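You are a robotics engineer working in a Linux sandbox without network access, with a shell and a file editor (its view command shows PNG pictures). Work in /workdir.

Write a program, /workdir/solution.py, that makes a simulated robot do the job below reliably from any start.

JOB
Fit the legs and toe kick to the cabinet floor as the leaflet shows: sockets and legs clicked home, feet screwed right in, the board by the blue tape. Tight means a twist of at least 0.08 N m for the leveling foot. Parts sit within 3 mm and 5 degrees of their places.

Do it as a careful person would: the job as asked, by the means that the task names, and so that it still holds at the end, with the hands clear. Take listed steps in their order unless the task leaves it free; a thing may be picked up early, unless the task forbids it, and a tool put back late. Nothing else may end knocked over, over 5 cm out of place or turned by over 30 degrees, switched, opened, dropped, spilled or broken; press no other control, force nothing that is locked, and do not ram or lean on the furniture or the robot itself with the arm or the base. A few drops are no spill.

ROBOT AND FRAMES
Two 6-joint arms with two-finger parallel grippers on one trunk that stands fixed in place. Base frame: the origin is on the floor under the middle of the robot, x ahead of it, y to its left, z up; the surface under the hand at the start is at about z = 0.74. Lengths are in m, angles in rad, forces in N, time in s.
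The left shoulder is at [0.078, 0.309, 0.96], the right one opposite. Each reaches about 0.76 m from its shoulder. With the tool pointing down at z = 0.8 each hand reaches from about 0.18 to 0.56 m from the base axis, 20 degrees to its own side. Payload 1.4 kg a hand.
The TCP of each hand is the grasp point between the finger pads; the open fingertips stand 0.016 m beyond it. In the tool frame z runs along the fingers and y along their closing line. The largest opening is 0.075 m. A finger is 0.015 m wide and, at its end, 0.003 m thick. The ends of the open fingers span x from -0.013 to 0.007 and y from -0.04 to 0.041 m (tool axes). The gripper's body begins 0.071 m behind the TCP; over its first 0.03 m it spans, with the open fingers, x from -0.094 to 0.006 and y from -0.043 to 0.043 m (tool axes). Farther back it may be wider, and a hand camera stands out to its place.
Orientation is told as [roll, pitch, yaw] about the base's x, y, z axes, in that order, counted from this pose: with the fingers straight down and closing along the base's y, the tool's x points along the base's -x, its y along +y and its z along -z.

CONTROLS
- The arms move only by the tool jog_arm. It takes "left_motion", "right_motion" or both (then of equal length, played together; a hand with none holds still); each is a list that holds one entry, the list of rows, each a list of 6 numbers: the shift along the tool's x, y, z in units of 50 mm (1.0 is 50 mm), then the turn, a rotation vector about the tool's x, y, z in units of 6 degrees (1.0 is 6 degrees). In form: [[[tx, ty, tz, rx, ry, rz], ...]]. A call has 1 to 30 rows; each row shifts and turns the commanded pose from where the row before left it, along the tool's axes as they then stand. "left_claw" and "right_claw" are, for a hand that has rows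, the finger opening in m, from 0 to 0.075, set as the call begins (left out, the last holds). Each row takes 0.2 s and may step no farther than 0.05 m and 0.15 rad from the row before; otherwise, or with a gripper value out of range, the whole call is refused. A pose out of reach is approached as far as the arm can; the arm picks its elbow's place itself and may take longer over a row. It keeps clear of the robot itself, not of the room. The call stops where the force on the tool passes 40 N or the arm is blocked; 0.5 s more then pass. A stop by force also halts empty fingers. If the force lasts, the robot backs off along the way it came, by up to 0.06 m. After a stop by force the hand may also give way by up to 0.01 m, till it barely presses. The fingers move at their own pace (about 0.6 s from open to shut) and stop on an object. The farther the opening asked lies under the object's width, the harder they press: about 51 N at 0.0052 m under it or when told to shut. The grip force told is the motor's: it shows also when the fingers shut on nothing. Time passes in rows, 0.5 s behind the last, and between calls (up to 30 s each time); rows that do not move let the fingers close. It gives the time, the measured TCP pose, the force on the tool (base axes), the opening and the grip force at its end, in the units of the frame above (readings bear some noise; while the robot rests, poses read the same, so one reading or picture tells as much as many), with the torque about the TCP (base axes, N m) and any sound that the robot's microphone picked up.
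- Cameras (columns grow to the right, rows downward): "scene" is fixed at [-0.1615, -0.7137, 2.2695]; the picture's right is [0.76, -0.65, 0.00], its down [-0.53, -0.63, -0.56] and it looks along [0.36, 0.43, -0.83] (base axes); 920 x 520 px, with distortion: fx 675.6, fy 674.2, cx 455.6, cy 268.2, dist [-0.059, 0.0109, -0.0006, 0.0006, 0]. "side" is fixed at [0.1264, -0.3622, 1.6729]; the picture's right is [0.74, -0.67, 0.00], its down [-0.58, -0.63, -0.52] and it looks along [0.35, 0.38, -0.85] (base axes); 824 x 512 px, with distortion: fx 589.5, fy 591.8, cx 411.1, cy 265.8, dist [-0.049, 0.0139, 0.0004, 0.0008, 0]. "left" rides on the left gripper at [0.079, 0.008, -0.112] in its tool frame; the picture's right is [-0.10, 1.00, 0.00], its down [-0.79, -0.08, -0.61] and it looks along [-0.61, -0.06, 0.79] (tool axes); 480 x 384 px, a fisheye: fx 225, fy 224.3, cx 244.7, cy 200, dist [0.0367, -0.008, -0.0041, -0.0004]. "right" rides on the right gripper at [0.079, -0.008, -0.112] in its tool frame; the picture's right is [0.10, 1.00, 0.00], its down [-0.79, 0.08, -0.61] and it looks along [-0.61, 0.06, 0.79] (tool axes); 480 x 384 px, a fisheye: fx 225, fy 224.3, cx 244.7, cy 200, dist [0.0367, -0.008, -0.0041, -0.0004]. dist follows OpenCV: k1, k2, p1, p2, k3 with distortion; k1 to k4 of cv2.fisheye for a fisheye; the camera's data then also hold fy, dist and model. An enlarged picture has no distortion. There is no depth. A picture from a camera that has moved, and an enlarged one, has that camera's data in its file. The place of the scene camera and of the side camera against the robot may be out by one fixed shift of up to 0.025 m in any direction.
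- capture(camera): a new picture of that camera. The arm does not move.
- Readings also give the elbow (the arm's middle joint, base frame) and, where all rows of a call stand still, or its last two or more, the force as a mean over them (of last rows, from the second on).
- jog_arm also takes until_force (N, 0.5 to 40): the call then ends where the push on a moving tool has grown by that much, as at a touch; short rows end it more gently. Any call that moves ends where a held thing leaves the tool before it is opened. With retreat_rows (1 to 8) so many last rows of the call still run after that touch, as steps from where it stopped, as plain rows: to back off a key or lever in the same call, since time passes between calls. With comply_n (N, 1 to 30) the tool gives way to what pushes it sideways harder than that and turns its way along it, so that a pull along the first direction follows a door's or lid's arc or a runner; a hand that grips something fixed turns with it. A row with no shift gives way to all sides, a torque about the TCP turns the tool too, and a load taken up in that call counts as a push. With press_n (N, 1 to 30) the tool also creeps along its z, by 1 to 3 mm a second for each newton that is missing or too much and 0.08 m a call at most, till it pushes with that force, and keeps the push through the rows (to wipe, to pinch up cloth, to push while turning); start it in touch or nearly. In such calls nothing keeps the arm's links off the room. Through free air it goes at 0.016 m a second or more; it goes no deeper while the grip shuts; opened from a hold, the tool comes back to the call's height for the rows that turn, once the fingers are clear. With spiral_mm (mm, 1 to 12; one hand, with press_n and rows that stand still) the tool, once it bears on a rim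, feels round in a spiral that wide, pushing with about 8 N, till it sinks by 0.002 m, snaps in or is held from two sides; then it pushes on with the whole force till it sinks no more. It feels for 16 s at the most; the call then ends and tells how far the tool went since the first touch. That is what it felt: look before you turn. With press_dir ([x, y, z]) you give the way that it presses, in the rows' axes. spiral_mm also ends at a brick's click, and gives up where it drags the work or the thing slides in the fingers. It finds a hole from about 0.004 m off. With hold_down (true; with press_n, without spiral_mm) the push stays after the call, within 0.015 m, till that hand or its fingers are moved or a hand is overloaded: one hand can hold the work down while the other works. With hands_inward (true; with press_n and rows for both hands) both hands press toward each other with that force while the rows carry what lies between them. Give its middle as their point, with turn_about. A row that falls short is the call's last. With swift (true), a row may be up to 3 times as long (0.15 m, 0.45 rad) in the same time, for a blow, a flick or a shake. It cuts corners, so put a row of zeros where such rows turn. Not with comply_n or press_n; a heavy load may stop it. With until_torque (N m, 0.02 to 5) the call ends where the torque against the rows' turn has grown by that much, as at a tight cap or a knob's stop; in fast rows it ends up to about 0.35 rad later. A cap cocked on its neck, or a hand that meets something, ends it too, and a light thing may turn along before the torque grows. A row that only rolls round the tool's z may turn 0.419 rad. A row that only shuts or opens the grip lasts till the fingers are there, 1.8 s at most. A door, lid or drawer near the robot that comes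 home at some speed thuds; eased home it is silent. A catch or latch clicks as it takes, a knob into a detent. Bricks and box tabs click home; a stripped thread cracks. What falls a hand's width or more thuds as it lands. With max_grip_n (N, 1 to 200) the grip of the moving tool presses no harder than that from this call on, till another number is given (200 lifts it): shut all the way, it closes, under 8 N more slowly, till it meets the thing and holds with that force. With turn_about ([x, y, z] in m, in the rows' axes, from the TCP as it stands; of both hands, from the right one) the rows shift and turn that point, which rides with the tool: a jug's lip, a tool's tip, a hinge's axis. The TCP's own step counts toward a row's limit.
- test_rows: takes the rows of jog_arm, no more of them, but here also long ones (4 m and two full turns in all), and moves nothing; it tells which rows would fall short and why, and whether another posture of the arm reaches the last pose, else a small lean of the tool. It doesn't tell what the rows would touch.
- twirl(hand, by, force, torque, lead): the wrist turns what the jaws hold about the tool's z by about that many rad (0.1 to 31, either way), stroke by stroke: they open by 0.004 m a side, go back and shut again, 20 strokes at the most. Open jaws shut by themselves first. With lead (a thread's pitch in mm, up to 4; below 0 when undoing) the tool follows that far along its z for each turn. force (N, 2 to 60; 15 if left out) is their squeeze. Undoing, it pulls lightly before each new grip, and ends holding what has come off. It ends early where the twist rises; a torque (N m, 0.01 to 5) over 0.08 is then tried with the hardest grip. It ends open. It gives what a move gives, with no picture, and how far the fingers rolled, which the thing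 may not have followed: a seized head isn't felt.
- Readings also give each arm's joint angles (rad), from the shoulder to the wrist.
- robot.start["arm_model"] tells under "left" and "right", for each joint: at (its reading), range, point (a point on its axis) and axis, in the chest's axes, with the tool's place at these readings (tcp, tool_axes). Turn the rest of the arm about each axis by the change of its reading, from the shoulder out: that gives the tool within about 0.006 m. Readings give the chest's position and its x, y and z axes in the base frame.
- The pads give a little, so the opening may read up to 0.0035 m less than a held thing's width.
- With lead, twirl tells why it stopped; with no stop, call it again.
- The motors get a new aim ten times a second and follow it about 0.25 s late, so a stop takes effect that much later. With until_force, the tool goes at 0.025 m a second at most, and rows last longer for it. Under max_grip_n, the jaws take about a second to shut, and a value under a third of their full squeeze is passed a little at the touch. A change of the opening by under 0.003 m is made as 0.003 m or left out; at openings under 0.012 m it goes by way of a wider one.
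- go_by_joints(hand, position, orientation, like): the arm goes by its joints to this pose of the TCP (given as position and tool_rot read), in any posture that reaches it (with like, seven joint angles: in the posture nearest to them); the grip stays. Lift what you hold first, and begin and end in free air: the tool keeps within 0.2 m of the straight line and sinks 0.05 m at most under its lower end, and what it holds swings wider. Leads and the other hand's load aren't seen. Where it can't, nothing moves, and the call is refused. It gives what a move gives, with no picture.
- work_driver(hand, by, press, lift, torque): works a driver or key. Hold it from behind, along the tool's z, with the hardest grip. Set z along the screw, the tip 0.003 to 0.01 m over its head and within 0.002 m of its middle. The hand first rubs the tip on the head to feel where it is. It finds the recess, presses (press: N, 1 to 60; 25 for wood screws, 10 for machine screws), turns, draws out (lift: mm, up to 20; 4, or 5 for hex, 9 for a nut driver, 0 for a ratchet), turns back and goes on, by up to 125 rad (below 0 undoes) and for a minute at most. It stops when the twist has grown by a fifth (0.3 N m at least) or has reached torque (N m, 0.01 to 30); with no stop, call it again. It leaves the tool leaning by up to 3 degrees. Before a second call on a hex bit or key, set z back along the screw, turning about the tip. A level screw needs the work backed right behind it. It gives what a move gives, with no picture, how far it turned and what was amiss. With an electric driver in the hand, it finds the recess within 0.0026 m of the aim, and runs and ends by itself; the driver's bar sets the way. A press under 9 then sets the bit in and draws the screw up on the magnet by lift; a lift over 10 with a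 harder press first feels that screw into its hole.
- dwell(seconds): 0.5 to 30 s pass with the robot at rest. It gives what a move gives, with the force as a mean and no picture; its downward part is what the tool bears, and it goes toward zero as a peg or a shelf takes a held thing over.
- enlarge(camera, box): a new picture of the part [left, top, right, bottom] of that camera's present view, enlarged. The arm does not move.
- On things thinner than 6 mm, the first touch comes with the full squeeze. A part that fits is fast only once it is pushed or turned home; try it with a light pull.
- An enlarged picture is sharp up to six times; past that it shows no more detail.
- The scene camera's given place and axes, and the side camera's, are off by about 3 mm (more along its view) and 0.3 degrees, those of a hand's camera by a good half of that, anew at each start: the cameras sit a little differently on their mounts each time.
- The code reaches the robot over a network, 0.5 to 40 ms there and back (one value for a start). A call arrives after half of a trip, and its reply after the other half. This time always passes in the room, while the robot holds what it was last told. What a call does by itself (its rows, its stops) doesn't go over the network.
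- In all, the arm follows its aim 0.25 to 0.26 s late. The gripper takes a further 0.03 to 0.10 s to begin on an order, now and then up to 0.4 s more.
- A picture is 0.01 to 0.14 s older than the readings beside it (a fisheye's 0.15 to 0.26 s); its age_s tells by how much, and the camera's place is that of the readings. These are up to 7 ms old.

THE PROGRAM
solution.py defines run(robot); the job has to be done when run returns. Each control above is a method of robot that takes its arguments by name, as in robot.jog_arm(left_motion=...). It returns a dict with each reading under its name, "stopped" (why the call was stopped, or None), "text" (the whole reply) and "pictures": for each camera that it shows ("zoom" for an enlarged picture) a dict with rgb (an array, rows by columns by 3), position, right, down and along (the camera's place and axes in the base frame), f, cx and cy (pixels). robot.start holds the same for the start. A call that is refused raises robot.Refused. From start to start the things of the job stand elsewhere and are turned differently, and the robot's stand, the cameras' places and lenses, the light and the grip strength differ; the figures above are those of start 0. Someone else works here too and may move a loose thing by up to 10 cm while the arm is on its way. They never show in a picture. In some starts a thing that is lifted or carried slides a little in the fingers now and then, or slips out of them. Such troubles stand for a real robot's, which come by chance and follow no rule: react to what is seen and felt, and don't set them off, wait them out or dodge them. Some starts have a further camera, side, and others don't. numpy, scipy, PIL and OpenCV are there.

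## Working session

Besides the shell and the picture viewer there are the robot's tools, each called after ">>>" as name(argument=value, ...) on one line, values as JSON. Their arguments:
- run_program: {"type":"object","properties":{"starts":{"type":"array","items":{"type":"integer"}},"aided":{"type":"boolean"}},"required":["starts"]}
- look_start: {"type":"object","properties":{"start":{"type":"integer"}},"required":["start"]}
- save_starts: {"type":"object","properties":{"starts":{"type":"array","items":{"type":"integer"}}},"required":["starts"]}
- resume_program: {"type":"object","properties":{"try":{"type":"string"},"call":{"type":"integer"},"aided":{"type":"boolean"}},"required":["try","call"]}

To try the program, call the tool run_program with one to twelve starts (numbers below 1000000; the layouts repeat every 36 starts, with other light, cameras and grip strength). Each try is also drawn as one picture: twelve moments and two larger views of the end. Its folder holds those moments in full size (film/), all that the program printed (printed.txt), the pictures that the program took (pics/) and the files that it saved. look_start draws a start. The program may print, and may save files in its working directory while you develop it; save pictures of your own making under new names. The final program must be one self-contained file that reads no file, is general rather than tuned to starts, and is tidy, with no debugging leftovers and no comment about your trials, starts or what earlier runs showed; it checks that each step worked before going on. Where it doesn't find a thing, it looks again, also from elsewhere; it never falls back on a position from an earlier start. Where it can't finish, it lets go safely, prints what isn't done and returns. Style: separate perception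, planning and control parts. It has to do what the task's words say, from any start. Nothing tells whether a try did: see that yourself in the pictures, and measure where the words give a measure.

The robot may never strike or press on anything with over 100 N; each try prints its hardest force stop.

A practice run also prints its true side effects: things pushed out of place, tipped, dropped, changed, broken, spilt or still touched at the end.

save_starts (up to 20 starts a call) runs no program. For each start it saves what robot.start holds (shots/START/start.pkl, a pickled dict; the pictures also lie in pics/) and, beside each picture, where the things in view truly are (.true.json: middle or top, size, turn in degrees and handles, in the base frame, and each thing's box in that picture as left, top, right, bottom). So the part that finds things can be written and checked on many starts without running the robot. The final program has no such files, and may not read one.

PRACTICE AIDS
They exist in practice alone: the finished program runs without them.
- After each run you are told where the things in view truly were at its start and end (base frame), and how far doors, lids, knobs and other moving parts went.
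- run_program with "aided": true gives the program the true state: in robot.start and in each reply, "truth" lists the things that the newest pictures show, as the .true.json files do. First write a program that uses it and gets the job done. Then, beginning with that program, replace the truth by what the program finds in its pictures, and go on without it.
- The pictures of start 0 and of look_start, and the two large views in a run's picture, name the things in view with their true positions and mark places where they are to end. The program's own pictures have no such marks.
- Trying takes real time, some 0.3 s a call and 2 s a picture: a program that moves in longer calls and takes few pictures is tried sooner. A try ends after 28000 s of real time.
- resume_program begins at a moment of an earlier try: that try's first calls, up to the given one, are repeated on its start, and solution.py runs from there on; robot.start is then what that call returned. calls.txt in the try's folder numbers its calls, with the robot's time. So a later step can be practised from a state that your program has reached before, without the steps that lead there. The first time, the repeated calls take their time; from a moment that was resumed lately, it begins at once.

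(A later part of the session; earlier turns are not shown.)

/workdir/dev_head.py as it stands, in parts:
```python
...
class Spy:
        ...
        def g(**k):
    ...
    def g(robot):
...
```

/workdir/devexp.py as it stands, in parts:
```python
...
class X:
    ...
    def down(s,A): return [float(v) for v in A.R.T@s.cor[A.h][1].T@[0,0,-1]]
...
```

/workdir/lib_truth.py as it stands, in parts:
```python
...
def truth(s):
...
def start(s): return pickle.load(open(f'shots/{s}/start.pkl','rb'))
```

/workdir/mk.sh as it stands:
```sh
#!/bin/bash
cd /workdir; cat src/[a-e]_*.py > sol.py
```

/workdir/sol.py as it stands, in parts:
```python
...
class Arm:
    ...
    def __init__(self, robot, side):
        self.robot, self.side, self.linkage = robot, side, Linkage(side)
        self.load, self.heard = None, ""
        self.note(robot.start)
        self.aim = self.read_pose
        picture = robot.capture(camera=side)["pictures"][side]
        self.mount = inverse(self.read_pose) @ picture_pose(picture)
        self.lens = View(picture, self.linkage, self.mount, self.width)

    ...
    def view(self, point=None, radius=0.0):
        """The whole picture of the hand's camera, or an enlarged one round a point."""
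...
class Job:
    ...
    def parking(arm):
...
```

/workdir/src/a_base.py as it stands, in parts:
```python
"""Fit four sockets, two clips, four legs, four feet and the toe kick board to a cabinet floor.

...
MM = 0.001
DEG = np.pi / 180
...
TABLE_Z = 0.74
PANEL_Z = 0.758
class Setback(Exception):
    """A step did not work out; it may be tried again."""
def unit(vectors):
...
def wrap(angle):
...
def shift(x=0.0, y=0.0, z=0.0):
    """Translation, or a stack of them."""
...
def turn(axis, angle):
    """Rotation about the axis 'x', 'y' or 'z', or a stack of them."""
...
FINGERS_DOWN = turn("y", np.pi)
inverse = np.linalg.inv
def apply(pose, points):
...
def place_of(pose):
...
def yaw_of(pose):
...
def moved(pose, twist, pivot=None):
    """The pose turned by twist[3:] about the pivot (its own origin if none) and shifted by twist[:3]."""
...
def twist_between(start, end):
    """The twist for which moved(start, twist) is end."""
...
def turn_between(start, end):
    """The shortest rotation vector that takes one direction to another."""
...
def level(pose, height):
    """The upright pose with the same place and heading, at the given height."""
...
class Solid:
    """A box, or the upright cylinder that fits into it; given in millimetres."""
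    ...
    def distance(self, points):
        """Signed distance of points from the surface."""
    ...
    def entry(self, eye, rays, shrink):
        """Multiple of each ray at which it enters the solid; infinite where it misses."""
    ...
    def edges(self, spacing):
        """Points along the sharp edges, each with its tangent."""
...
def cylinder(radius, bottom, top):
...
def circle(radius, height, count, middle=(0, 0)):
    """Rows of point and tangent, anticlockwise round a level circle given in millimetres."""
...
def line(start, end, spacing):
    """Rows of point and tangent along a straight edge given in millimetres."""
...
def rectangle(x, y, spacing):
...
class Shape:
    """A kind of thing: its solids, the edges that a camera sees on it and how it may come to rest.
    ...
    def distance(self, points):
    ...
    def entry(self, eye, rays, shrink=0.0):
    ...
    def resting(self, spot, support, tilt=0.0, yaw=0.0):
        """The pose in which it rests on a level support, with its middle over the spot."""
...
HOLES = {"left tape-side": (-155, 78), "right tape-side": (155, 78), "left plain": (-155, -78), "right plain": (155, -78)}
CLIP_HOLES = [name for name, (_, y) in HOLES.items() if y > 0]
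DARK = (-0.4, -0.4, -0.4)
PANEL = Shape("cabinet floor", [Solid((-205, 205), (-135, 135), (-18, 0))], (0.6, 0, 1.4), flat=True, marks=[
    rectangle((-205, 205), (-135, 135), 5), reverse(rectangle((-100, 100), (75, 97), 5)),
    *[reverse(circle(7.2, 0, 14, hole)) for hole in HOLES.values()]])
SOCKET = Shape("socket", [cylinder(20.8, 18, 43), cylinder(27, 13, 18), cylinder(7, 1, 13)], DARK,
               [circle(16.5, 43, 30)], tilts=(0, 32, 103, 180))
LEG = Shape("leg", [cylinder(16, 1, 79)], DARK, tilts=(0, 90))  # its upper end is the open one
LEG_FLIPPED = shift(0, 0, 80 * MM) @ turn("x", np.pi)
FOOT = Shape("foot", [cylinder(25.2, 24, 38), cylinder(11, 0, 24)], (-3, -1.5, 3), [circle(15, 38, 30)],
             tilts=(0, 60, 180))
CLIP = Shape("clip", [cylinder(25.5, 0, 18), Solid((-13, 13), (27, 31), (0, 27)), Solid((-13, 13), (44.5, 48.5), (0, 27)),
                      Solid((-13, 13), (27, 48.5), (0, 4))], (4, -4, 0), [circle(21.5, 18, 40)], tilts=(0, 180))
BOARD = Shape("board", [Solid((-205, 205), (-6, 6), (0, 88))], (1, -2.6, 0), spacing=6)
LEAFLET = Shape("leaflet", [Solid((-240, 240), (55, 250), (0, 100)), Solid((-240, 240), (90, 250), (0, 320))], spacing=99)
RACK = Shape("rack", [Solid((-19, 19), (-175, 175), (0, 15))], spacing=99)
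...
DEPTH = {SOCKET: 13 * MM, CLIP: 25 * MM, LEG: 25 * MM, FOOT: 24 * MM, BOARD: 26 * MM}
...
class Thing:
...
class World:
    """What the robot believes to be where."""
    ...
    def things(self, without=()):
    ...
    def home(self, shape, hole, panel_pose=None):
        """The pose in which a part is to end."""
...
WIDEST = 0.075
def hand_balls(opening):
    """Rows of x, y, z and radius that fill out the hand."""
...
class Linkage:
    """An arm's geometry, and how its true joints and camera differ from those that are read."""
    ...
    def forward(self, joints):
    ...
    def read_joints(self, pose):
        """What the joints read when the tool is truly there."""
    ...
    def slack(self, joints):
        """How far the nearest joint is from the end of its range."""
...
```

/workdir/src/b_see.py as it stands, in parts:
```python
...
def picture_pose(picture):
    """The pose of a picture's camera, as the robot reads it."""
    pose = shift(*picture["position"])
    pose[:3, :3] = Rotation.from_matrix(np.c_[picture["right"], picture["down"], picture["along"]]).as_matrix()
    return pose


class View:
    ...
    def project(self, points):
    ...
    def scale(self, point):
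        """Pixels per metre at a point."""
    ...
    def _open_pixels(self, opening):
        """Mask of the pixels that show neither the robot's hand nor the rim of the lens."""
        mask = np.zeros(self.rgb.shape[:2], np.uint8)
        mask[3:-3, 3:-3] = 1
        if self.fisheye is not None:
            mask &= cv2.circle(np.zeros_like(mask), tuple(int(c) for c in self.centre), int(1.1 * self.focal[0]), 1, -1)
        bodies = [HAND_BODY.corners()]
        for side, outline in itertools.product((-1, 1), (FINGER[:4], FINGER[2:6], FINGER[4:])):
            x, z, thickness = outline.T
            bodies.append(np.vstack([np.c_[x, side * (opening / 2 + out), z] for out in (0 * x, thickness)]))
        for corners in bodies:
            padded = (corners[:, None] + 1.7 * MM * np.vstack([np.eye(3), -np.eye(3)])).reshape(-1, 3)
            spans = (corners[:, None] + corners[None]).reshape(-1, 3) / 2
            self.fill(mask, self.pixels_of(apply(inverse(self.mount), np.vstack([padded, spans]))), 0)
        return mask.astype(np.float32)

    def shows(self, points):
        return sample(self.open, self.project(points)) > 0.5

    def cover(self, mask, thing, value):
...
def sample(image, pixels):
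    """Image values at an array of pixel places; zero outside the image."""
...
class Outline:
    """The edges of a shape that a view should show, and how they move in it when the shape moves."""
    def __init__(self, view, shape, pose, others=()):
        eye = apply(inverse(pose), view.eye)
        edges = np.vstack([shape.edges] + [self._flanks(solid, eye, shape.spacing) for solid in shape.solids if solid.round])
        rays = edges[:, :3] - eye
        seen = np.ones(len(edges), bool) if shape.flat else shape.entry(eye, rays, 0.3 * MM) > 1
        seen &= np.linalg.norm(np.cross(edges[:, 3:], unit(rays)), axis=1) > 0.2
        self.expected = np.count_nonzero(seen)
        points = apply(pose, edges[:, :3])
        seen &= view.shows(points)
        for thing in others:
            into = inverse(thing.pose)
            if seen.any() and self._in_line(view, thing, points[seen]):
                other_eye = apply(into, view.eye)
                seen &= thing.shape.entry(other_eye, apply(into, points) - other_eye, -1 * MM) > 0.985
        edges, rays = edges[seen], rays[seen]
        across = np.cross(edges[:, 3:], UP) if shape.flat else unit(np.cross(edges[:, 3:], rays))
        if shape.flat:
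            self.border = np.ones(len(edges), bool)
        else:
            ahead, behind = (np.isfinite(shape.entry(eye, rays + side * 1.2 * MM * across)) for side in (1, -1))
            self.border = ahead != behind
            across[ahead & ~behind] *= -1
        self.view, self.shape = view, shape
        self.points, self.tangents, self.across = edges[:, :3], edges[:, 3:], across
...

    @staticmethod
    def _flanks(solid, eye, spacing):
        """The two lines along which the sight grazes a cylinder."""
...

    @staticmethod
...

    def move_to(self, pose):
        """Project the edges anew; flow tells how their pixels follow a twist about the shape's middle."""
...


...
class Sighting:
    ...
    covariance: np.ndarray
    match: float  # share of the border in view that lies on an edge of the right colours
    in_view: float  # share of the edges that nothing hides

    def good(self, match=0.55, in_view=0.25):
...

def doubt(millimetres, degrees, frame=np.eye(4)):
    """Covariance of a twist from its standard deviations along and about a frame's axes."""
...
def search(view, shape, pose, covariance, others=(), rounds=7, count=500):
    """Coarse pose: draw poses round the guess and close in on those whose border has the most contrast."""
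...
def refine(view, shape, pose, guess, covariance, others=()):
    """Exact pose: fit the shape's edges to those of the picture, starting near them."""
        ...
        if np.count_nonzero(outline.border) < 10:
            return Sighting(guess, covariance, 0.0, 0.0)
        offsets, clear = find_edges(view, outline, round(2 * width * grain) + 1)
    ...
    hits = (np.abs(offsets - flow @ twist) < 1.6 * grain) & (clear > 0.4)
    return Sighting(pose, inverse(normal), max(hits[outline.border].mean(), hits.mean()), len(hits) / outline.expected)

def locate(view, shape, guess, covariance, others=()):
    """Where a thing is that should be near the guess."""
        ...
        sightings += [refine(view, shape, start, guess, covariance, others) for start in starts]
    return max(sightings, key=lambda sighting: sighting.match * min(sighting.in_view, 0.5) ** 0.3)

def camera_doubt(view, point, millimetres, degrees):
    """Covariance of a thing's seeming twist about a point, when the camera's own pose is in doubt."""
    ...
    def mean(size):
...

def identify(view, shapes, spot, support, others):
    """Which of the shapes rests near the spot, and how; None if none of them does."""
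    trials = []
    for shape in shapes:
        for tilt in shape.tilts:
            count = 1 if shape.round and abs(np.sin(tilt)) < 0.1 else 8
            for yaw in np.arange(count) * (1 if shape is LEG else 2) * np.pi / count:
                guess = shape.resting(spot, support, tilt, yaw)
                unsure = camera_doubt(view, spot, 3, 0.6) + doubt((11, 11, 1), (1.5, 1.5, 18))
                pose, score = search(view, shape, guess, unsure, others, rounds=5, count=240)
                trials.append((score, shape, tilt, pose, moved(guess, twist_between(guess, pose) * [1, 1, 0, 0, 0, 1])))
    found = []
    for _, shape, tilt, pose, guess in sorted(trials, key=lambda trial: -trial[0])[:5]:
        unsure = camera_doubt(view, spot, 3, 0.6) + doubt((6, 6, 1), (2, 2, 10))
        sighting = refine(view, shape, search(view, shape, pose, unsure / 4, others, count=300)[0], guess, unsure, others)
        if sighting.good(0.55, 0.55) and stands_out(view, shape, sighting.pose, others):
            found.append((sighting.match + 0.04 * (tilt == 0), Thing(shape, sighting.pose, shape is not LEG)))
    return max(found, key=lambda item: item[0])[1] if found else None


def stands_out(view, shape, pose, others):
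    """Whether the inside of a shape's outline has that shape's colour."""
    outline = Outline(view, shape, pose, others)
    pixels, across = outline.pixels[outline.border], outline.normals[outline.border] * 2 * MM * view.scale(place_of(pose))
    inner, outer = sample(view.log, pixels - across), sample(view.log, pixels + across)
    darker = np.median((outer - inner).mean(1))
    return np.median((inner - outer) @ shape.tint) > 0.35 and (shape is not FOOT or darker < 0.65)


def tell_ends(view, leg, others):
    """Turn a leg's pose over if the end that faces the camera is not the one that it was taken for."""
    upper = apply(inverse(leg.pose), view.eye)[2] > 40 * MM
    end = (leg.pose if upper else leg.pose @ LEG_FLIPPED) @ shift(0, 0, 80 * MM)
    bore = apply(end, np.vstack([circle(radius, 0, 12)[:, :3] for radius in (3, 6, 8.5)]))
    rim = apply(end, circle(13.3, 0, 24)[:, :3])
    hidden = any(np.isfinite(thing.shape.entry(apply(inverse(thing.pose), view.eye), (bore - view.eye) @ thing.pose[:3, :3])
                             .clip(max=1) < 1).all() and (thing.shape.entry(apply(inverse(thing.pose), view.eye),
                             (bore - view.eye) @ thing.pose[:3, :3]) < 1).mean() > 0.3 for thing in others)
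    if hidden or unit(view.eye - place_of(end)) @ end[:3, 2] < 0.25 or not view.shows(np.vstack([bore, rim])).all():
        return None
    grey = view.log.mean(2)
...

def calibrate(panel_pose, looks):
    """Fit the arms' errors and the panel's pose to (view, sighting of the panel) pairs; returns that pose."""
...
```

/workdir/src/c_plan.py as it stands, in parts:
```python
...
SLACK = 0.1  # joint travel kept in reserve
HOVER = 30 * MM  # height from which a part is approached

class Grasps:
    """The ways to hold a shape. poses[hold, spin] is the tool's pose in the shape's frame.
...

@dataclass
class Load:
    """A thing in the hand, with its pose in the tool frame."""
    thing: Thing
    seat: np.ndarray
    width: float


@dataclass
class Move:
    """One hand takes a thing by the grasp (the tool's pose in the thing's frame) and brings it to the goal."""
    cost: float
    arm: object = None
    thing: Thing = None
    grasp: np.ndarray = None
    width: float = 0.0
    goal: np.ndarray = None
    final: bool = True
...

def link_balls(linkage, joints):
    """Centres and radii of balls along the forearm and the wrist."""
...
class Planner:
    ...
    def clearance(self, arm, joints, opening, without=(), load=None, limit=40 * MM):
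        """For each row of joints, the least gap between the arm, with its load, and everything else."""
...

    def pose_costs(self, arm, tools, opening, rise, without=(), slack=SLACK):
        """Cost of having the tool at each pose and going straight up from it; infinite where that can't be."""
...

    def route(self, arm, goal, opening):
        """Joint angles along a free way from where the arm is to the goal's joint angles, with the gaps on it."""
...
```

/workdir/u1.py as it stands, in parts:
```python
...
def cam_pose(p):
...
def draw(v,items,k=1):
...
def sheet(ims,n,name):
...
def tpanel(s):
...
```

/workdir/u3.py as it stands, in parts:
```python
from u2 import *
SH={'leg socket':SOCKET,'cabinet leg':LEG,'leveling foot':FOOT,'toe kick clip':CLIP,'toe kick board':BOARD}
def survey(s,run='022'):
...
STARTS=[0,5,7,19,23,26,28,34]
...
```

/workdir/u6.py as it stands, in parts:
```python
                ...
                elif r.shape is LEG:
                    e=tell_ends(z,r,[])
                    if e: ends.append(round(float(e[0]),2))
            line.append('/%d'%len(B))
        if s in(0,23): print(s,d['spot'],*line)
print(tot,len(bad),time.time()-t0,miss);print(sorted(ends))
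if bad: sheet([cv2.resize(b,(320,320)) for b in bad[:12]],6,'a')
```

```bash
cd /workdir && python - <<'E'
s=open('src/a_base.py').read()
s=s.replace("[cylinder(20.8, 18, 43), cylinder(27, 13, 18), cylinder(7, 1, 13)], DARK,\n               [circle(16.5, 43, 30)]","[cylinder(21, 18, 42.8), cylinder(27, 13.8, 18), cylinder(7, 0.7, 13.8)], DARK,\n               [circle(16.4, 42.4, 30)]")
s=s.replace("[cylinder(25.2, 24, 38), cylinder(11, 0, 24)], (-3, -1.5, 3), [circle(15, 38, 30)]","[cylinder(25.3, 25, 37.8), cylinder(10.9, 0.8, 25)], (-3, -1.5, 3), [circle(15.7, 38, 30)]")
s=s.replace("cylinder(16, 1, 79)","cylinder(16, 0.8, 79.2)")
open('src/a_base.py','w').write(s)
s=open('src/b_see.py').read()
s=s.replace("1.7 * MM * np.vstack","2.5 * MM * np.vstack")
s=s.replace('''    def shows(self, points):
        return sample(self.open, self.project(points)) > 0.5
''','''    def shows(self, points, others=()):
        """Which of the points are in the picture and hidden neither by the hand nor by these things."""
        seen = sample(self.open, self.project(points)) > 0.5
        rays = points - self.eye
        for thing in others:
            if np.linalg.norm(np.cross(unit(rays), thing.middle - self.eye), axis=1).min(initial=1) < 1.1 * thing.shape.radius:
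                seen &= thing.shape.entry(apply(inverse(thing.pose), self.eye), rays @ thing.pose[:3, :3], -1 * MM) > 0.985
        return seen
''')
a=s.index("        points = apply(pose, edges[:, :3])\n");b=s.index("        edges, rays = edges[seen], rays[seen]")
s=s[:a]+"        seen &= view.shows(apply(pose, edges[:, :3]), others)\n"+s[b:]
a=s.index("    @staticmethod\n    def _in_line");b=s.index("    def move_to")
s=s[:a]+s[b:]
s=s.replace("    match: float  # share of the border in view that lies on an edge of the right colours","    match: float  # share of the edges in view, or of the border alone, that the picture bears out\n    detail: float  # that share of all those edges")
s=s.replace("Sighting(guess, covariance, 0.0, 0.0)","Sighting(guess, covariance, 0.0, 0.0, 0.0)")
s=s.replace("max(hits[outline.border].mean(), hits.mean()), len(hits)","max(hits[outline.border].mean(), hits.mean()), hits.mean(), len(hits)")
s=s.replace("key=lambda sighting: sighting.match * min(","key=lambda sighting: (sighting.match + sighting.detail) * min(")
a=s.index("def identify");b=s.index("def calibrate")
s=s[:a]+'''def identify(view, shapes, spot, support, others):
    """Which of the shapes rests near the spot, and how; None if none of them does."""
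    found = []
    for shape in shapes:
        for tilt in shape.tilts:
            count = 1 if shape.round and abs(np.sin(tilt)) < 0.1 else 8
            unsure = camera_doubt(view, spot, 3, 0.6) + doubt((12, 12, 1), (1.5, 1.5, 18))
            guesses = [shape.resting(spot, support, tilt, k * (1 if shape is LEG else 2) * np.pi / count) for k in range(count)]
            trials = [(*search(view, shape, guess, unsure, others, count=300 + 600 // count), guess) for guess in guesses]
            for pose, score, guess in sorted(trials, key=lambda trial: -trial[1])[:2]:
                if score > 0.35:
                    guess = moved(guess, twist_between(guess, pose) * [1, 1, 0, 0, 0, 1])
                    sighting = refine(view, shape, pose, guess, camera_doubt(view, spot, 3, 0.6) + doubt((6, 6, 1), (2, 2, 10)), others)
                    if sighting.good(0.55, 0.55) and has_colour(view, shape, sighting.pose, others):
                        likely = 0.15 * (tilt == 0) - 0.1 * (tilt > 3)
                        found.append((sighting.match + 0.5 * sighting.detail + likely, Thing(shape, sighting.pose, shape is not LEG)))
    return max(found, key=lambda item: item[0])[1] if found else None


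def has_colour(view, shape, pose, others):
    """Whether the inside of a shape's outline has that shape's colour."""
    outline = Outline(view, shape, pose, others)
    pixels, across = outline.pixels[outline.border], outline.normals[outline.border] * 2 * MM * view.scale(place_of(pose))
    inner, outer = sample(view.log, pixels - across), sample(view.log, pixels + across)
    darker = np.median((outer - inner).mean(1))
    return np.median((inner - outer) @ shape.tint) > 0.35 and (shape is not FOOT or darker < 0.65)


def tell_ends(view, leg, others):
    """Settle which way round a leg is, if the view shows whether one of its ends is open."""
    upper = apply(inverse(leg.pose), view.eye)[2] > 40 * MM
    end = (leg.pose if upper else leg.pose @ LEG_FLIPPED) @ shift(0, 0, 80 * MM)
    bore = apply(end, np.vstack([circle(radius, 0, 12)[:, :3] for radius in (3, 6, 8.5)]))
    rim = apply(end, circle(13.3, 0, 24)[:, :3])
    if unit(view.eye - place_of(end)) @ end[:3, 2] > 0.25 and view.shows(np.vstack([bore, rim]), others).mean() > 0.9:
        grey = view.log.mean(2)
        depth = np.median(sample(grey, view.project(rim))) - np.percentile(sample(grey, view.project(bore)), 30)
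        if depth > 0.3 or abs(depth) < 0.12:
            leg.pose = leg.pose if upper == (depth > 0.3) else leg.pose @ LEG_FLIPPED
            leg.ends_known = True


'''+s[b:]
open('src/b_see.py','w').write(s)
s=open('u6.py').read()
s=s.replace("e=tell_ends(z,r,[])\n                    if e: ends.append(round(float(e[0]),2))","tell_ends(z,r,[]);ax=(inverse(M)@r.pose)[:3,2]\n                    if r.ends_known: ends.append(round(wrap(np.arctan2(ax[1],ax[0])-t['yaw']*DEG)/DEG) if t['tilt'] else round(ax[2]))").replace("        if s in(0,23): print(s,d['spot'],*line)\n","").replace(",miss)",",len(miss))")
open('u6.py','w').write(s)
E
./mk.sh; OMP_NUM_THREADS=1 python u6.py
```

```text
BAD 5 leveling foot 0 None
140 1 61.692278146743774 11
[-20, -2, -1, -1, -1, 1, 1, 1, 1, 1, 1, 1, 1, 92]
```

```bash
cd /workdir && python - <<'E'
s=open('src/c_plan.py').read()
a=s.index("class Grasps:");b=s.index("@dataclass\nclass Load")
s=s[:a]+'''def grasp_pose(height, pitch, depth, spin=0.0):
    """The tool's pose in a part's frame when the pads touch it at that height, depth past the TCP."""
    return turn("z", spin) @ shift(0, 0, height) @ turn("y", -pitch) @ FINGERS_DOWN @ shift(1 * MM, 0, -depth)


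class Grasps:
    """The ways to hold a shape. poses[hold, spin] is the tool's pose in the shape's frame.

    A hold fixes the band that is gripped and the pitch of the fingers against the shape's axis. A band is given by
    its height, its width, the depth of the pads' touch (all in millimetres) and an extra cost. A round shape may be
    taken and set down at any spin about its axis; for another, the spin is part of the hold.
    """

    def __init__(self, shape, bands, pitches):
        holds = list(itertools.product(bands, pitches))
        poses = np.array([grasp_pose(height * MM, pitch * DEG, depth * MM, SPINS) for (height, _, depth, _), pitch in holds])
        widths, costs = np.array([(width * MM, extra) for (_, width, _, extra), _ in holds]).T
        if not shape.round:
            poses, costs, widths = poses.reshape(-1, 1, 4, 4), costs.repeat(len(SPINS)), widths.repeat(len(SPINS))
        free = []
        for pose, width in zip(poses[:, 0], widths):
            balls = hand_balls(width + 6 * MM)
            free.append((shape.distance(apply(pose, balls[:, :3])) - balls[:, 3]).min() > 1.5 * MM)
        self.poses, self.costs, self.widths = poses[free], costs[free], widths[free]


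SPINS = np.arange(0, 360, 15) * DEG
PITCHES = [-50, -40, -30, -20, -10, 0, 10, 20, 28, 36, 44, 50, 56, 62]
SIDEWAYS = [-135, -120, -105, -90, -75, -60, 70, 80, 90, 105, 120, 130, 140, 150]
GRASPS = {
    SOCKET: Grasps(SOCKET, [(33, 42, 6, 0), (36, 42, 9, 0.3), (16, 54, 10, 5)], PITCHES + SIDEWAYS + [180]),
    FOOT: Grasps(FOOT, [(31.5, 50.5, 5, 0), (12, 22, 10, 5)], PITCHES + SIDEWAYS + [180]),
    LEG: Grasps(LEG, [(66, 32, 7, 0), (54, 32, 7, 0.1), (36, 32, 7, 0.3)], PITCHES + SIDEWAYS),
    CLIP: Grasps(CLIP, [(14, 51, 7, 0)], PITCHES),
}
STAGES = [(x, y) for x in (-100, -50, 0, 50, 100) for y in (-85, -20, 45)] + [(-165, 0), (165, 0)]
WIDE_STAGES = [(-60, -45), (60, -45), (-60, 35), (60, 35)]
HANDLING = 4.0  # cost of setting a part down and taking it again


def squared(thing):
    """The pose of a thing; a round one that is not upright is spun so that its y axis is level."""
    axis = thing.pose[:3, 2]
    if not thing.shape.round or abs(axis[2]) > 0.97:
        return thing.pose
    return shift(*place_of(thing.pose)) @ turn("z", np.arctan2(axis[1], axis[0])) @ turn("y", np.arccos(axis[2]))


def spun_like(pose, model):
    """The pose, spun about its z axis to come as near as it can to the model's orientation."""
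    result = moved(model, np.r_[0, 0, 0, turn_between(model[:3, 2], pose[:3, 2])])
    result[:3, 3] = place_of(pose)
    return result


'''+s[b:]
a=s.index("@dataclass\nclass Move");b=s.index("def link_balls")
s=s[:a]+'''@dataclass
class Move:
    """One hand takes a thing by a grasp and brings it to the goal: its home, or else a stage on the way."""
    cost: float
    arm: object
    thing: Thing
    grasp: np.ndarray
    width: float
    goal: np.ndarray
    final: bool


def opening_for(width, tight=False):
    return min(WIDEST, width + (10 if tight else 20) * MM)


'''+s[b:]
a=s.index("    def pose_costs");b=s.index("    def route")
s=s[:a]+'''    def pose_costs(self, arm, tools, opening, rise, without=()):
        """Cost of having the tool at each pose and going straight up from it; infinite where that can't be."""
        joints = arm.linkage.read_joints(np.stack([tools, shift(0, 0, rise / 2) @ tools, shift(0, 0, rise) @ tools]))
        room = arm.linkage.slack(joints).min(0)
        costs, able = np.full(room.shape, np.inf), (room > SLACK) & (tools[..., 2, 2] < -0.3)
        if able.any():
            joints = joints[:, able]
            gaps = self.clearance(arm, joints.reshape(-1, 6), opening, without, limit=12 * MM).reshape(3, -1).min(0)
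            stretch = np.maximum(0.6 - (joints[..., 2].min(0) - Linkage.BEND), 0)
            awkward = (6 * np.maximum(0.35 - room[able], 0) ** 2 + 5 * stretch ** 2 + 0.1 * joints[0, :, 5] ** 2
                       + 0.5 * (joints[0, :, 4] - np.pi / 2) ** 2 + (np.arccos(-tools[able][:, 2, 2].clip(-1, 1)) / (40 * DEG)) ** 2)
            costs[able] = np.where(gaps > 1.5 * MM, awkward + ((12 * MM - gaps) / (6 * MM)) ** 2, np.inf)
        return costs

    def roomy_costs(self, arm, tools, width, rise, without=()):
        """Costs of tool poses round a thing of that width, and the opening that goes with each."""
        costs = np.array([self.pose_costs(arm, tools, opening_for(width, tight), rise, without) + 1.5 * tight for tight in (0, 1)])
        return costs.min(0), np.where(costs.argmin(0), opening_for(width, True), opening_for(width))

    def grasp_costs(self, arm, thing, pose, rise, tight=False):
        """Cost of each hold and spin on the thing, were it at the pose."""
        grasps = GRASPS[thing.shape]
        costs = np.full(grasps.poses.shape[:2], np.inf)
        for width in np.unique(grasps.widths):
            rows = grasps.widths == width
            tools = pose @ grasps.poses[rows]
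            costs[rows] = (self.roomy_costs(arm, tools, width, rise, [thing])[0] if tight else
                           self.pose_costs(arm, tools, opening_for(width), rise, [thing]))
        return costs

    def stages(self, thing, lying=False):
        """Free poses on the panel in which a part can be set down."""
        shape, poses = thing.shape, []
        tilts = [tilt for tilt in shape.tilts if 1 < tilt < 2] if lying else [0.0]
        yaws = np.arange(0, 360, 30 if lying else 360 if shape.round else 45) * DEG
        for spot, tilt, yaw in itertools.product(WIDE_STAGES if lying else STAGES, tilts, yaws):
            pose = shape.resting(apply(self.world.panel.pose, np.r_[spot, 0] * MM), PANEL_Z, tilt, yaw)
            points = apply(pose, shape.corners)
            if all(other.shape.distance(apply(inverse(other.pose), points)).min() > 20 * MM
                   for other in self.world.things([thing, self.world.panel])):
                poses.append(pose)
        return poses

    def next_move(self, things, home, shuffle=0.0):
        """The first move on the cheapest way of one of the things to the home pose, by up to three stages.

        Costs are shaken by the shuffle, so that another way is tried after a setback.
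        """
        grasps, sample_part = GRASPS[things[0].shape], things[0]

        def table(thing, pose, rise, tight=False):
            costs = np.array([self.grasp_costs(arm, thing, pose, rise, tight) for arm in self.arms])
            return costs + shuffle * (self.random.random(costs.shape) + self.random.random(costs.shape[:2] + (1,)))

        takes = np.array([table(thing, squared(thing), HOVER, True) for thing in things]) + grasps.costs[:, None]
        goals = [home]
        puts = [table(sample_part, home, DEPTH[sample_part.shape] + 20 * MM, True).min(-1)]
        ahead = [1.5 * puts[0]]
        for lying in (False, True):
            if (takes.min(-1)[:, None] + ahead).min() < HANDLING * (1.5 + lying):
                break
            stages = self.stages(sample_part, lying)
            goals += stages
            puts += [table(sample_part, pose, HOVER).min(-1) + lying for pose in stages]
            ahead = np.array([1.5 * puts[0]] + [np.inf + put for put in puts[1:]])
            for _ in range(3):
                onward = (np.array(puts) + grasps.costs + ahead.min(0)).min((1, 2))
                ahead[1:] = (np.array(puts) + HANDLING + onward[:, None, None])[1:]
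        totals = takes + np.min(ahead, 0)[..., None]
        if np.isinf(totals.min()):
            raise Setback(f"no way was found to bring a {sample_part.shape.name} to its place")
        which, side, hold, spin = np.unravel_index(totals.argmin(), totals.shape)
        goal = np.array(ahead)[:, side, hold].argmin()
        things[which].pose = squared(things[which])
        return Move(totals.min(), self.arms[side], things[which], grasps.poses[hold, spin], grasps.widths[hold], goals[goal], goal == 0)

    def spin_for(self, arm, goal, rise):
        """The goal pose of the arm's load, spun as suits the arm best, and the opening with which to let go there."""
        load = arm.load
        goals = goal @ turn("z", np.arange(0, 360, 5 if load.thing.shape.round else 360) * DEG)
        costs, openings = self.roomy_costs(arm, goals @ inverse(load.seat), load.width, rise)
        if np.isinf(costs.min()):
            raise Setback(f"the {load.thing.shape.name} sits awry in the hand")
        return goals[costs.argmin()], openings[costs.argmin()]

    def stroke(self, foot):
        """The arm, the grasp at the start and the angle of the longest clockwise stroke on a fitted foot."""
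        step, best = 5 * DEG, (-np.inf,)
        spins = -np.arange(0, 4 * np.pi - 1e-6, step)
        for arm, pitch in itertools.product(self.arms, np.arange(-20, 41, 5) * DEG):
            grasps = grasp_pose(31.5 * MM, pitch, 5 * MM, spins[:len(spins) // 2])
            costs = np.tile(self.pose_costs(arm, foot.pose @ grasps, opening_for(50.5 * MM), 12 * MM, [foot]), 2)
            for first, count in itertools.product(range(len(grasps)), range(7, 38, 3)):
                merit = 2.5 * np.log(count - 1) - costs[first:first + count].mean() - 0.5 * costs[first:first + count].max()
                if merit > best[0]:
                    best = merit, arm, grasps[first], (count - 1) * step
        if len(best) == 1:
            raise Setback("no hand can turn the foot")
        return best[1:]

'''+s[b:]
open('src/c_plan.py','w').write(s)
E
./mk.sh; cat > u8.py <<'E'
from u3 import *
import sys
class A:
    def __init__(s,h): s.side=h;s.linkage=Linkage(h);s.joints=Job.parking(None);s.pose=s.linkage.forward(s.joints);s.load=None
def world(s,rng):
    W=World();W.ground=TABLE_Z;W.panel=Thing(PANEL,tpanel(s));T=truth(s)
    for t in T:
        if t['name'] in SH:
            sh=SH[t['name']];tilt=min(sh.tilts,key=lambda a:abs(a-t['tilt']*DEG));W.loose.append(Thing(sh,sh.resting(np.array(t['centre']),TABLE_Z,tilt,t['yaw']*DEG)))
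            if sh is BOARD: W.fixtures.append(Thing(LEAFLET,W.loose[-1].pose))
    return W
if __name__=='__main__':
  for s in eval(sys.argv[1]):
    W=world(s,None);arms=[A('left'),A('right')];P=Planner(W,arms);line=[];t0=time.time()
    holes=sorted(HOLES,key=lambda h:-min(np.linalg.norm(place_of(W.home(SOCKET,h))-a.linkage.base) for a in arms))
    for sh in(SOCKET,CLIP,LEG,FOOT):
        line.append(sh.name[0].upper())
        for h in holes:
            if sh is CLIP and h not in CLIP_HOLES: continue
            st=''
            for k in range(5):
                T=[t for t in W.loose if t.shape is sh]
                if not T: st='none';break
                try: m=P.next_move(T,W.home(sh,h))
                except Setback: st+='FAIL';break
                lean=np.arccos(-(m.thing.pose@m.grasp)[2,2])/DEG;al=np.arccos(-m.grasp[2,2])/DEG
                st+=m.arm.side[0]+('%.0f'%al if m.final else '%.0f'%lean+('_' if m.goal[2,2]<.5 else '^'))
                m.thing.pose=m.goal
                if m.final:
                    W.loose.remove(m.thing);W.fitted[sh,h]=m.thing
                    if sh is FOOT: a,g,sw=P.stroke(m.thing);st+='(%s%.0f/%.0f)'%(a.side[0],np.arccos(-g[2,2])/DEG,sw/DEG)
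                    break
            line.append(st)
    print(s,*line,'%.0fs'%(time.time()-t0),flush=True)
E
export OMP_NUM_THREADS=1; (python u8.py "range(0,36,2)" > v/o1 2>&1 &); python u8.py "range(1,36,2)" > v/o2 2>&1; sleep 20; cat v/o1 v/o2 | sort -n | cut -c1-260
```

```text
0 S l28 l0 l0 l28 C r20 r0^l10 L l28 l50 l40 FAIL F r20(r30/120) l20(l10/180) r0(r0/180) r56(l0/180) 13s
1 S l0 l0 l0 l0 C l0 l28 L l50 l0_l50 l0_l50 l15_l50 F l10(l5/180) l28(l0/180) r10(l0/180) r28^l0(l0/180) 28s
2 S l20 l0 l0 l36 C r0 r0^l0 L l50 l40 l70 l40 F r10(r5/180) l20(l0/180) r0(r0/180) r36(l0/180) 10s
3 S l28 l0 l0 l0 C r0 r0^l0 L l50 l50 l0_l50 l30_r50 F r10(r5/180) l36(l0/180) r0(r0/180) r28(l0/180) 24s
4 S l0 l0 l0 l0 C r0 r10^l0 L l44 l56 l50 l0_l50 F l10(l5/180) l20(l0/180) r0(l0/180) r56(l0/180) 17s
5 S l28 l0 l0 l28 C r20 FAIL L l50 l40 l0_l56 l15_l50 F r28(r30/105) l36(l10/180) r0(r0/180) FAIL 25s
6 S l0 l0 l0 l0 C r0 r0^l0 L l40 l56 l40 l50 F r10(l5/180) r0(r0/180) l0(l0/180) l28(l0/180) 10s
7 S l0 l0 l0 l0 C l20 FAIL L l70 l40 l50 l0_l50 F l10(l10/180) l20(l0/180) l36(l0/180) l44(l0/180) 13s
8 S l0 l0 l0 l20 C r0 r0^l0 L l28 l50 l40 l40 F r20(l20/135) l10(l5/180) r0(l0/180) l56(l0/180) 8s
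9 S l20 l0 l0 l10 C r0 r0^l0 L l50 l50 l70 l40 F r10(r0/180) l20(l0/180) r0(r0/180) r50(l0/180) 13s
10 S l20 r44 l0 l28 C r0^l20 r20 L l20 l50 l40 l0_r56 F l50(l25/135) r20(r15/150) r36(l0/180) r50(r0/180) 14s
11 S l0 l0 l0 l0 C l0 l20 L l70 l0_l50 l0_l40 FAIL F l10(l0/180) l36(l0/180) r28(l0/180) r50^l0(l0/180) 23s
12 S l20 l0 l0 l0 C r10 r0^l0 L l56 l62 l50 l15_l50 F l20(l30/135) l36(l5/180) r20(l0/180) r56(l0/180) 18s
13 S l20 l0 l0 l0 C r0 r10^l0 L l56 l50 l50 l0_l40 F r10(r5/180) l20(l0/180) r0(r0/180) r28(l0/180) 20s
14 S l0 l0 l0 l0 C r0 l0 L l36 l50 l40 l40 F l10(l5/180) l44(l0/180) r20(l0/180) r36^l0(l0/180) 8s
15 S l28 l0 l0 l0 C r36 l36 L l28 l40 l70 FAIL F l28(l35/90) l20(l20/135) r20(l0/180) r28^l0(l0/180) 13s
16 S l20 l0 l0 l0 C r0 r0^l0 L l40 l62 l0_l50 l0_l40 F r10(r5/180) l20(l0/180) r0(r0/180) r28(l0/180) 25s
17 S l0 l0 l0 l0 C l0 l0 L l40 l56 l50 l60 F l0(l0/180) l0(l0/180) l28(l0/180) l36(l0/180) 8s
18 S l36 l10 l10 l28 C r28 r0^l10 L l50 l56 l15_l56 FAIL F r28(r35/90) r10^l20(l20/150) r36(r0/180) r50(l0/180) 18s
19 S l28 l0 l0 l0 C r10 r20^l0 L l50 l50 l40 l50 F r20(r15/165) l20(l5/180) r0(r0/180) r36(l0/180) 9s
20 S l20 l0 l0 l20 C r20 r28^l0 L l40 l50 l56 l56 F l20(l25/135) l28(l5/180) r10(l0/180) l56(l0/180) 11s
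21 S l36 l10 l0 l28 C r0 FAIL L l36 l40 l0_l50 l30_l50 F r20(r25/135) l28(l15/150) r0(r0/180) r44(l0/180) 18s
22 S l28 l0 l0 l0 C r0 r0^l0 L l50 l50 l40 FAIL F r10(r10/180) l20(l0/180) r0(r0/180) r36(l0/180) 16s
23 S l28 l10 l0 l28 C r20 r36^l10 L l40 l56 l56 FAIL F r28(r35/105) l44(l10/180) r10(l0/180) r28^l0(l0/180) 12s
24 S l36 l0 l10 l0 C r10 r20^l0 L l70 l40 l15_r50 l15_r50 F r20(r10/180) l28(l5/180) r0(r0/180) FAIL 23s
25 S l0 l0 l0 l0 C r10 r0^l0 L l10 l50 l40 l30_l50 F l10(l0/180) l0(l0/180) r10(l0/180) l20(l0/180) 16s
26 S l20 l0 l0 l0 C r0 r44 L l50 l70 l0_l56 l50 F r0(r0/180) l0(l0/180) r0(r0/180) l20(l0/180) 21s
27 S l50 l10 l20 l28 C r20 r0^l20 L l50^r20 l70 l56 l0_l56 F r20(r30/120) l36(l25/135) r20(r0/180) r36(l0/180) 16s
28 S l36 l10 l10 l28 C r50 FAIL L l36 l0_l50 FAIL FAIL F r28(r35/105) l20(l10/180) r10(r0/180) r50(l0/180) 23s
29 S l20 l0 l0 l0 C r0 r0^l0 L l20 l40 l62 l0_r50 F r10(r10/180) l10(l0/180) r0(r0/180) r44(l0/180) 16s
30 S l0 l0 l0 l0 C r0 r0^l0 L l50 l50 l50 l15_r56 F l10(l10/180) l10(l0/180) r0(r0/180) r50(l0/180) 16s
31 S l0 l0 l0 l0 C r0 r0^l0 L l20 l50 l70 l30_r50 F r10(r0/180) l0(l0/180) r0(r0/180) r36(l0/180) 19s
32 S l0 l0 l0 l0 C l0 r0^l0 L l36 l56 l40 l60 F l10(l5/180) l28(l0/180) r10(l0/180) r56(l0/180) 11s
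33 S l20 l0 l0 l0 C r0 r28^l0 L l50 l50 l40 l0_r50 F r10(r5/180) l20(l0/180) r0(r0/180) r36(l0/180) 15s
34 S l0 l0 l0 l0 C l0 r28 L l10 l0_l50 l0_l50 l40_l50 F l10(l0/180) l10(l0/180) l0(l0/180) FAIL 25s
35 S l28 l0 l0 l0 C r10 r20^l0 L l50 l56 l56 FAIL F r20(r20/135) l50(l0/180) r0(r0/180) r44(l0/180) 14s
```

```bash
cd /workdir && python - <<'E'
from u3 import *
def ray(p,u):
    K=np.array([[p['f'],0,p['cx']],[0,p['fy'],p['cy']],[0,0,1]]);x=cv2.undistortPoints(np.array([[u]],float),K,np.array(p['dist']))[0,0];return np.array(p['position']),cam_pose(p)[:3,:3]@np.r_[x,1]
p=start(0)['pictures']['side']
o,d=ray(p,(572,256));b=o+d*(TABLE_Z-o[2])/d[2];print('bottom right',b)
o,d=ray(p,(627,200));print('back foot',o+d*(TABLE_Z-o[2])/d[2])
o,d=ray(p,(663,118));t=o+d*(b[1]-o[1])/d[1];print('top right',t)
o,d=ray(p,(462,2));print('top left',o+d*(t[2]-o[2])/d[2])
for s in(0,36,72,108): print([t['centre'] for t in truth(s) if t['name'] in('cabinet floor','toe kick board')])
ims=[]
for s in STARTS:
    d,v,Z=survey(s)[2];P=locate(v,PANEL,d['panel'],camera_doubt(v,place_of(d['panel']),6,1));v.pose=tpanel(s)@inverse(P.pose)@v.pose;v.eye=place_of(v.pose)
    B=[t for t in truth(s) if t['name']=='toe kick board'][0];c=B['centre'];xs=np.arange(-.1,.2,.0015);ys=np.arange(-.33,.33,.0015)
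    G=apply(shift(c[0],c[1],TABLE_Z)@turn('z',(B['yaw']+90)*DEG),np.stack(np.broadcast_arrays(xs[:,None],ys[None],0.),-1));im=sample(v.rgb,v.project(G))[:,:,::-1].astype(np.uint8).copy()
    cv2.putText(im,str(s),(3,15),0,.5,(0,0,255),1);ims.append(im)
sheet(ims,4,'a')
E
```

```text
bottom right [ 0.7489 -0.1295  0.74  ]
back foot [ 0.9344 -0.1195  0.74  ]
top right [ 0.8783 -0.1295  1.0082]
top left [0.8525 0.2932 1.0082]
[[0.462, 0.115, 0.749], [0.667, 0.138, 0.784]]
[[0.462, 0.115, 0.749], [0.667, 0.138, 0.784]]
[[0.462, 0.115, 0.749], [0.667, 0.138, 0.784]]
[[0.462, 0.115, 0.749], [0.667, 0.138, 0.784]]
```

View /workdir/v/a.png

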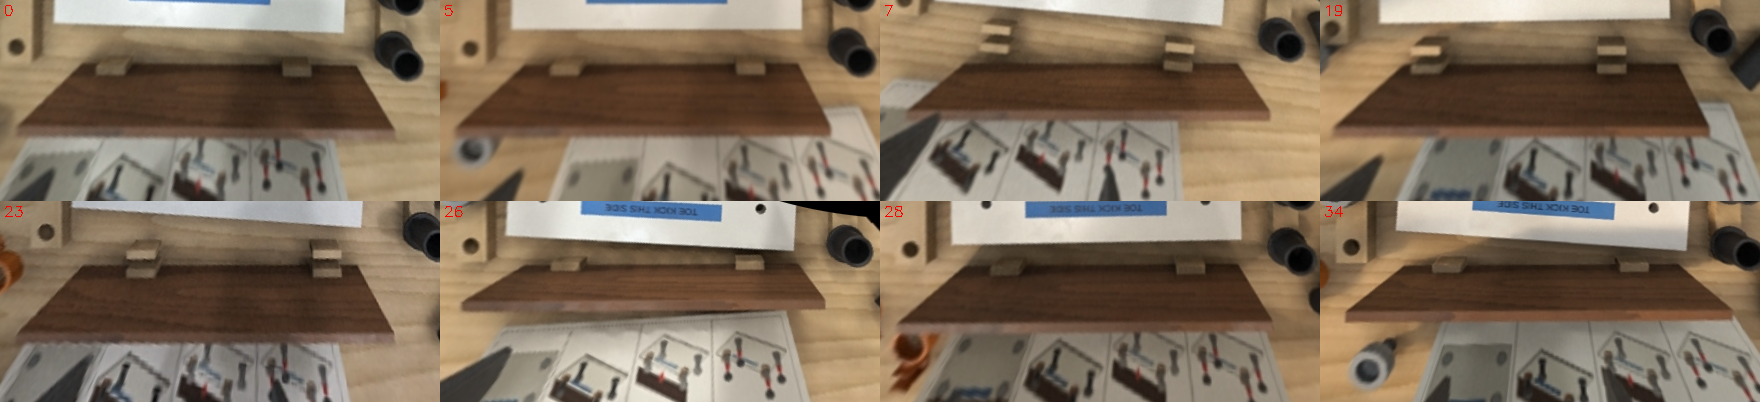

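```bash
cd /workdir && python - <<'E'
s=open('src/a_base.py').read()
a=s.index("LEAFLET = ");b=s.index("RACK = ")
s=s[:a]+'''LEAFLET = Shape("leaflet", [Solid((-215, 215), (-5, 305), (-130, 5))], (0.6, 0, 1.4), [rectangle((-210, 210), (0, 297), 6)], 6, flat=True)
LEAFLET_LEAN = turn("x", 70 * DEG)
'''+s[b:]
open('src/a_base.py','w').write(s)
E
./mk.sh; cat > u9.py <<'E'
from u3 import *
ims=[]
for s in STARTS:
    d,v,Z=survey(s)[2];P=locate(v,PANEL,d['panel'],camera_doubt(v,place_of(d['panel']),6,1));v.pose=tpanel(s)@inverse(P.pose)@v.pose;v.eye=place_of(v.pose);Q=tpanel(s)
    g=Q@shift(0,.2,TABLE_Z-PANEL_Z);b=locate(v,BOARD,g,camera_doubt(v,place_of(g),3,.5)+doubt((25,18,.5),(.5,.2,4),Q))
    B=[t for t in truth(s) if t['name']=='toe kick board'][0];print(s,'board %.2f %.2f'%(b.match,b.in_view),((apply(b.pose,BOARD.middle)-B['centre'])/MM).round(1),round(yaw_of(b.pose)/DEG-B['yaw'],1),end=' ')
    bt=[Thing(BOARD,b.pose)];F=level(b.pose,TABLE_Z)
    r=max([locate(v,LEAFLET,F@shift(x,.07,0)@LEAFLET_LEAN,doubt((20,15,1),(2,.2,4),F),bt) for x in(-.08,-.04,0,.04,.08)],key=lambda r:r.match*r.in_view)
    l=inverse(F)@r.pose;print('leaf %.2f %.2f'%(r.match,r.in_view),(place_of(l)/MM).round(),(Rotation.from_matrix(l[:3,:3]).as_euler('xyz')/DEG).round(1))
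    ims.append(draw(v,[(BOARD,b.pose,()),(LEAFLET,r.pose,bt)]))
sheet(ims,4,'a')
E
python u9.py
```

```text
0 board 0.87 1.00 [ 0.8 -1.7 -0.1] -0.5 leaf 0.84 0.16 [47. 71.  2.] [69.2 -0.   0.3]
5 board 0.90 1.00 [ 1.1  1.6 -0.9] 0.1 leaf 0.77 0.48 [-81.  74.  19.] [60.7  0.4  4.9]
7 board 0.93 0.95 [-0.7  0.4 -0.3] -0.0 leaf 0.88 0.21 [93. 46.  5.] [67.6 -0.1 -9.2]
19 board 0.90 1.00 [ 0.5  0.5 -0.2] 0.2 leaf 0.82 0.41 [-70.  52.  20.] [60.5 -0.2 -1.9]
23 board 0.91 1.00 [ 0.4 -0.5  0.2] 0.2 leaf 0.25 0.49 [-94.  19.  -3.] [71.7 -0.2 12.5]
26 board 0.72 1.00 [-0.1  1.1  0. ] 0.4 leaf 0.91 0.52 [29. 65. 16.] [62.   0.4  3.1]
28 board 0.81 1.00 [ 0.9  1.6 -0.6] 0.3 leaf 0.32 0.50 [-131.   38.   -0.] [70.2  0.1 -1.6]
34 board 0.94 1.00 [ 0.3  1.5 -0. ] 0.2 leaf 0.62 0.34 [-83.  57.  10.] [64.8 -0.1 -7.1]
```

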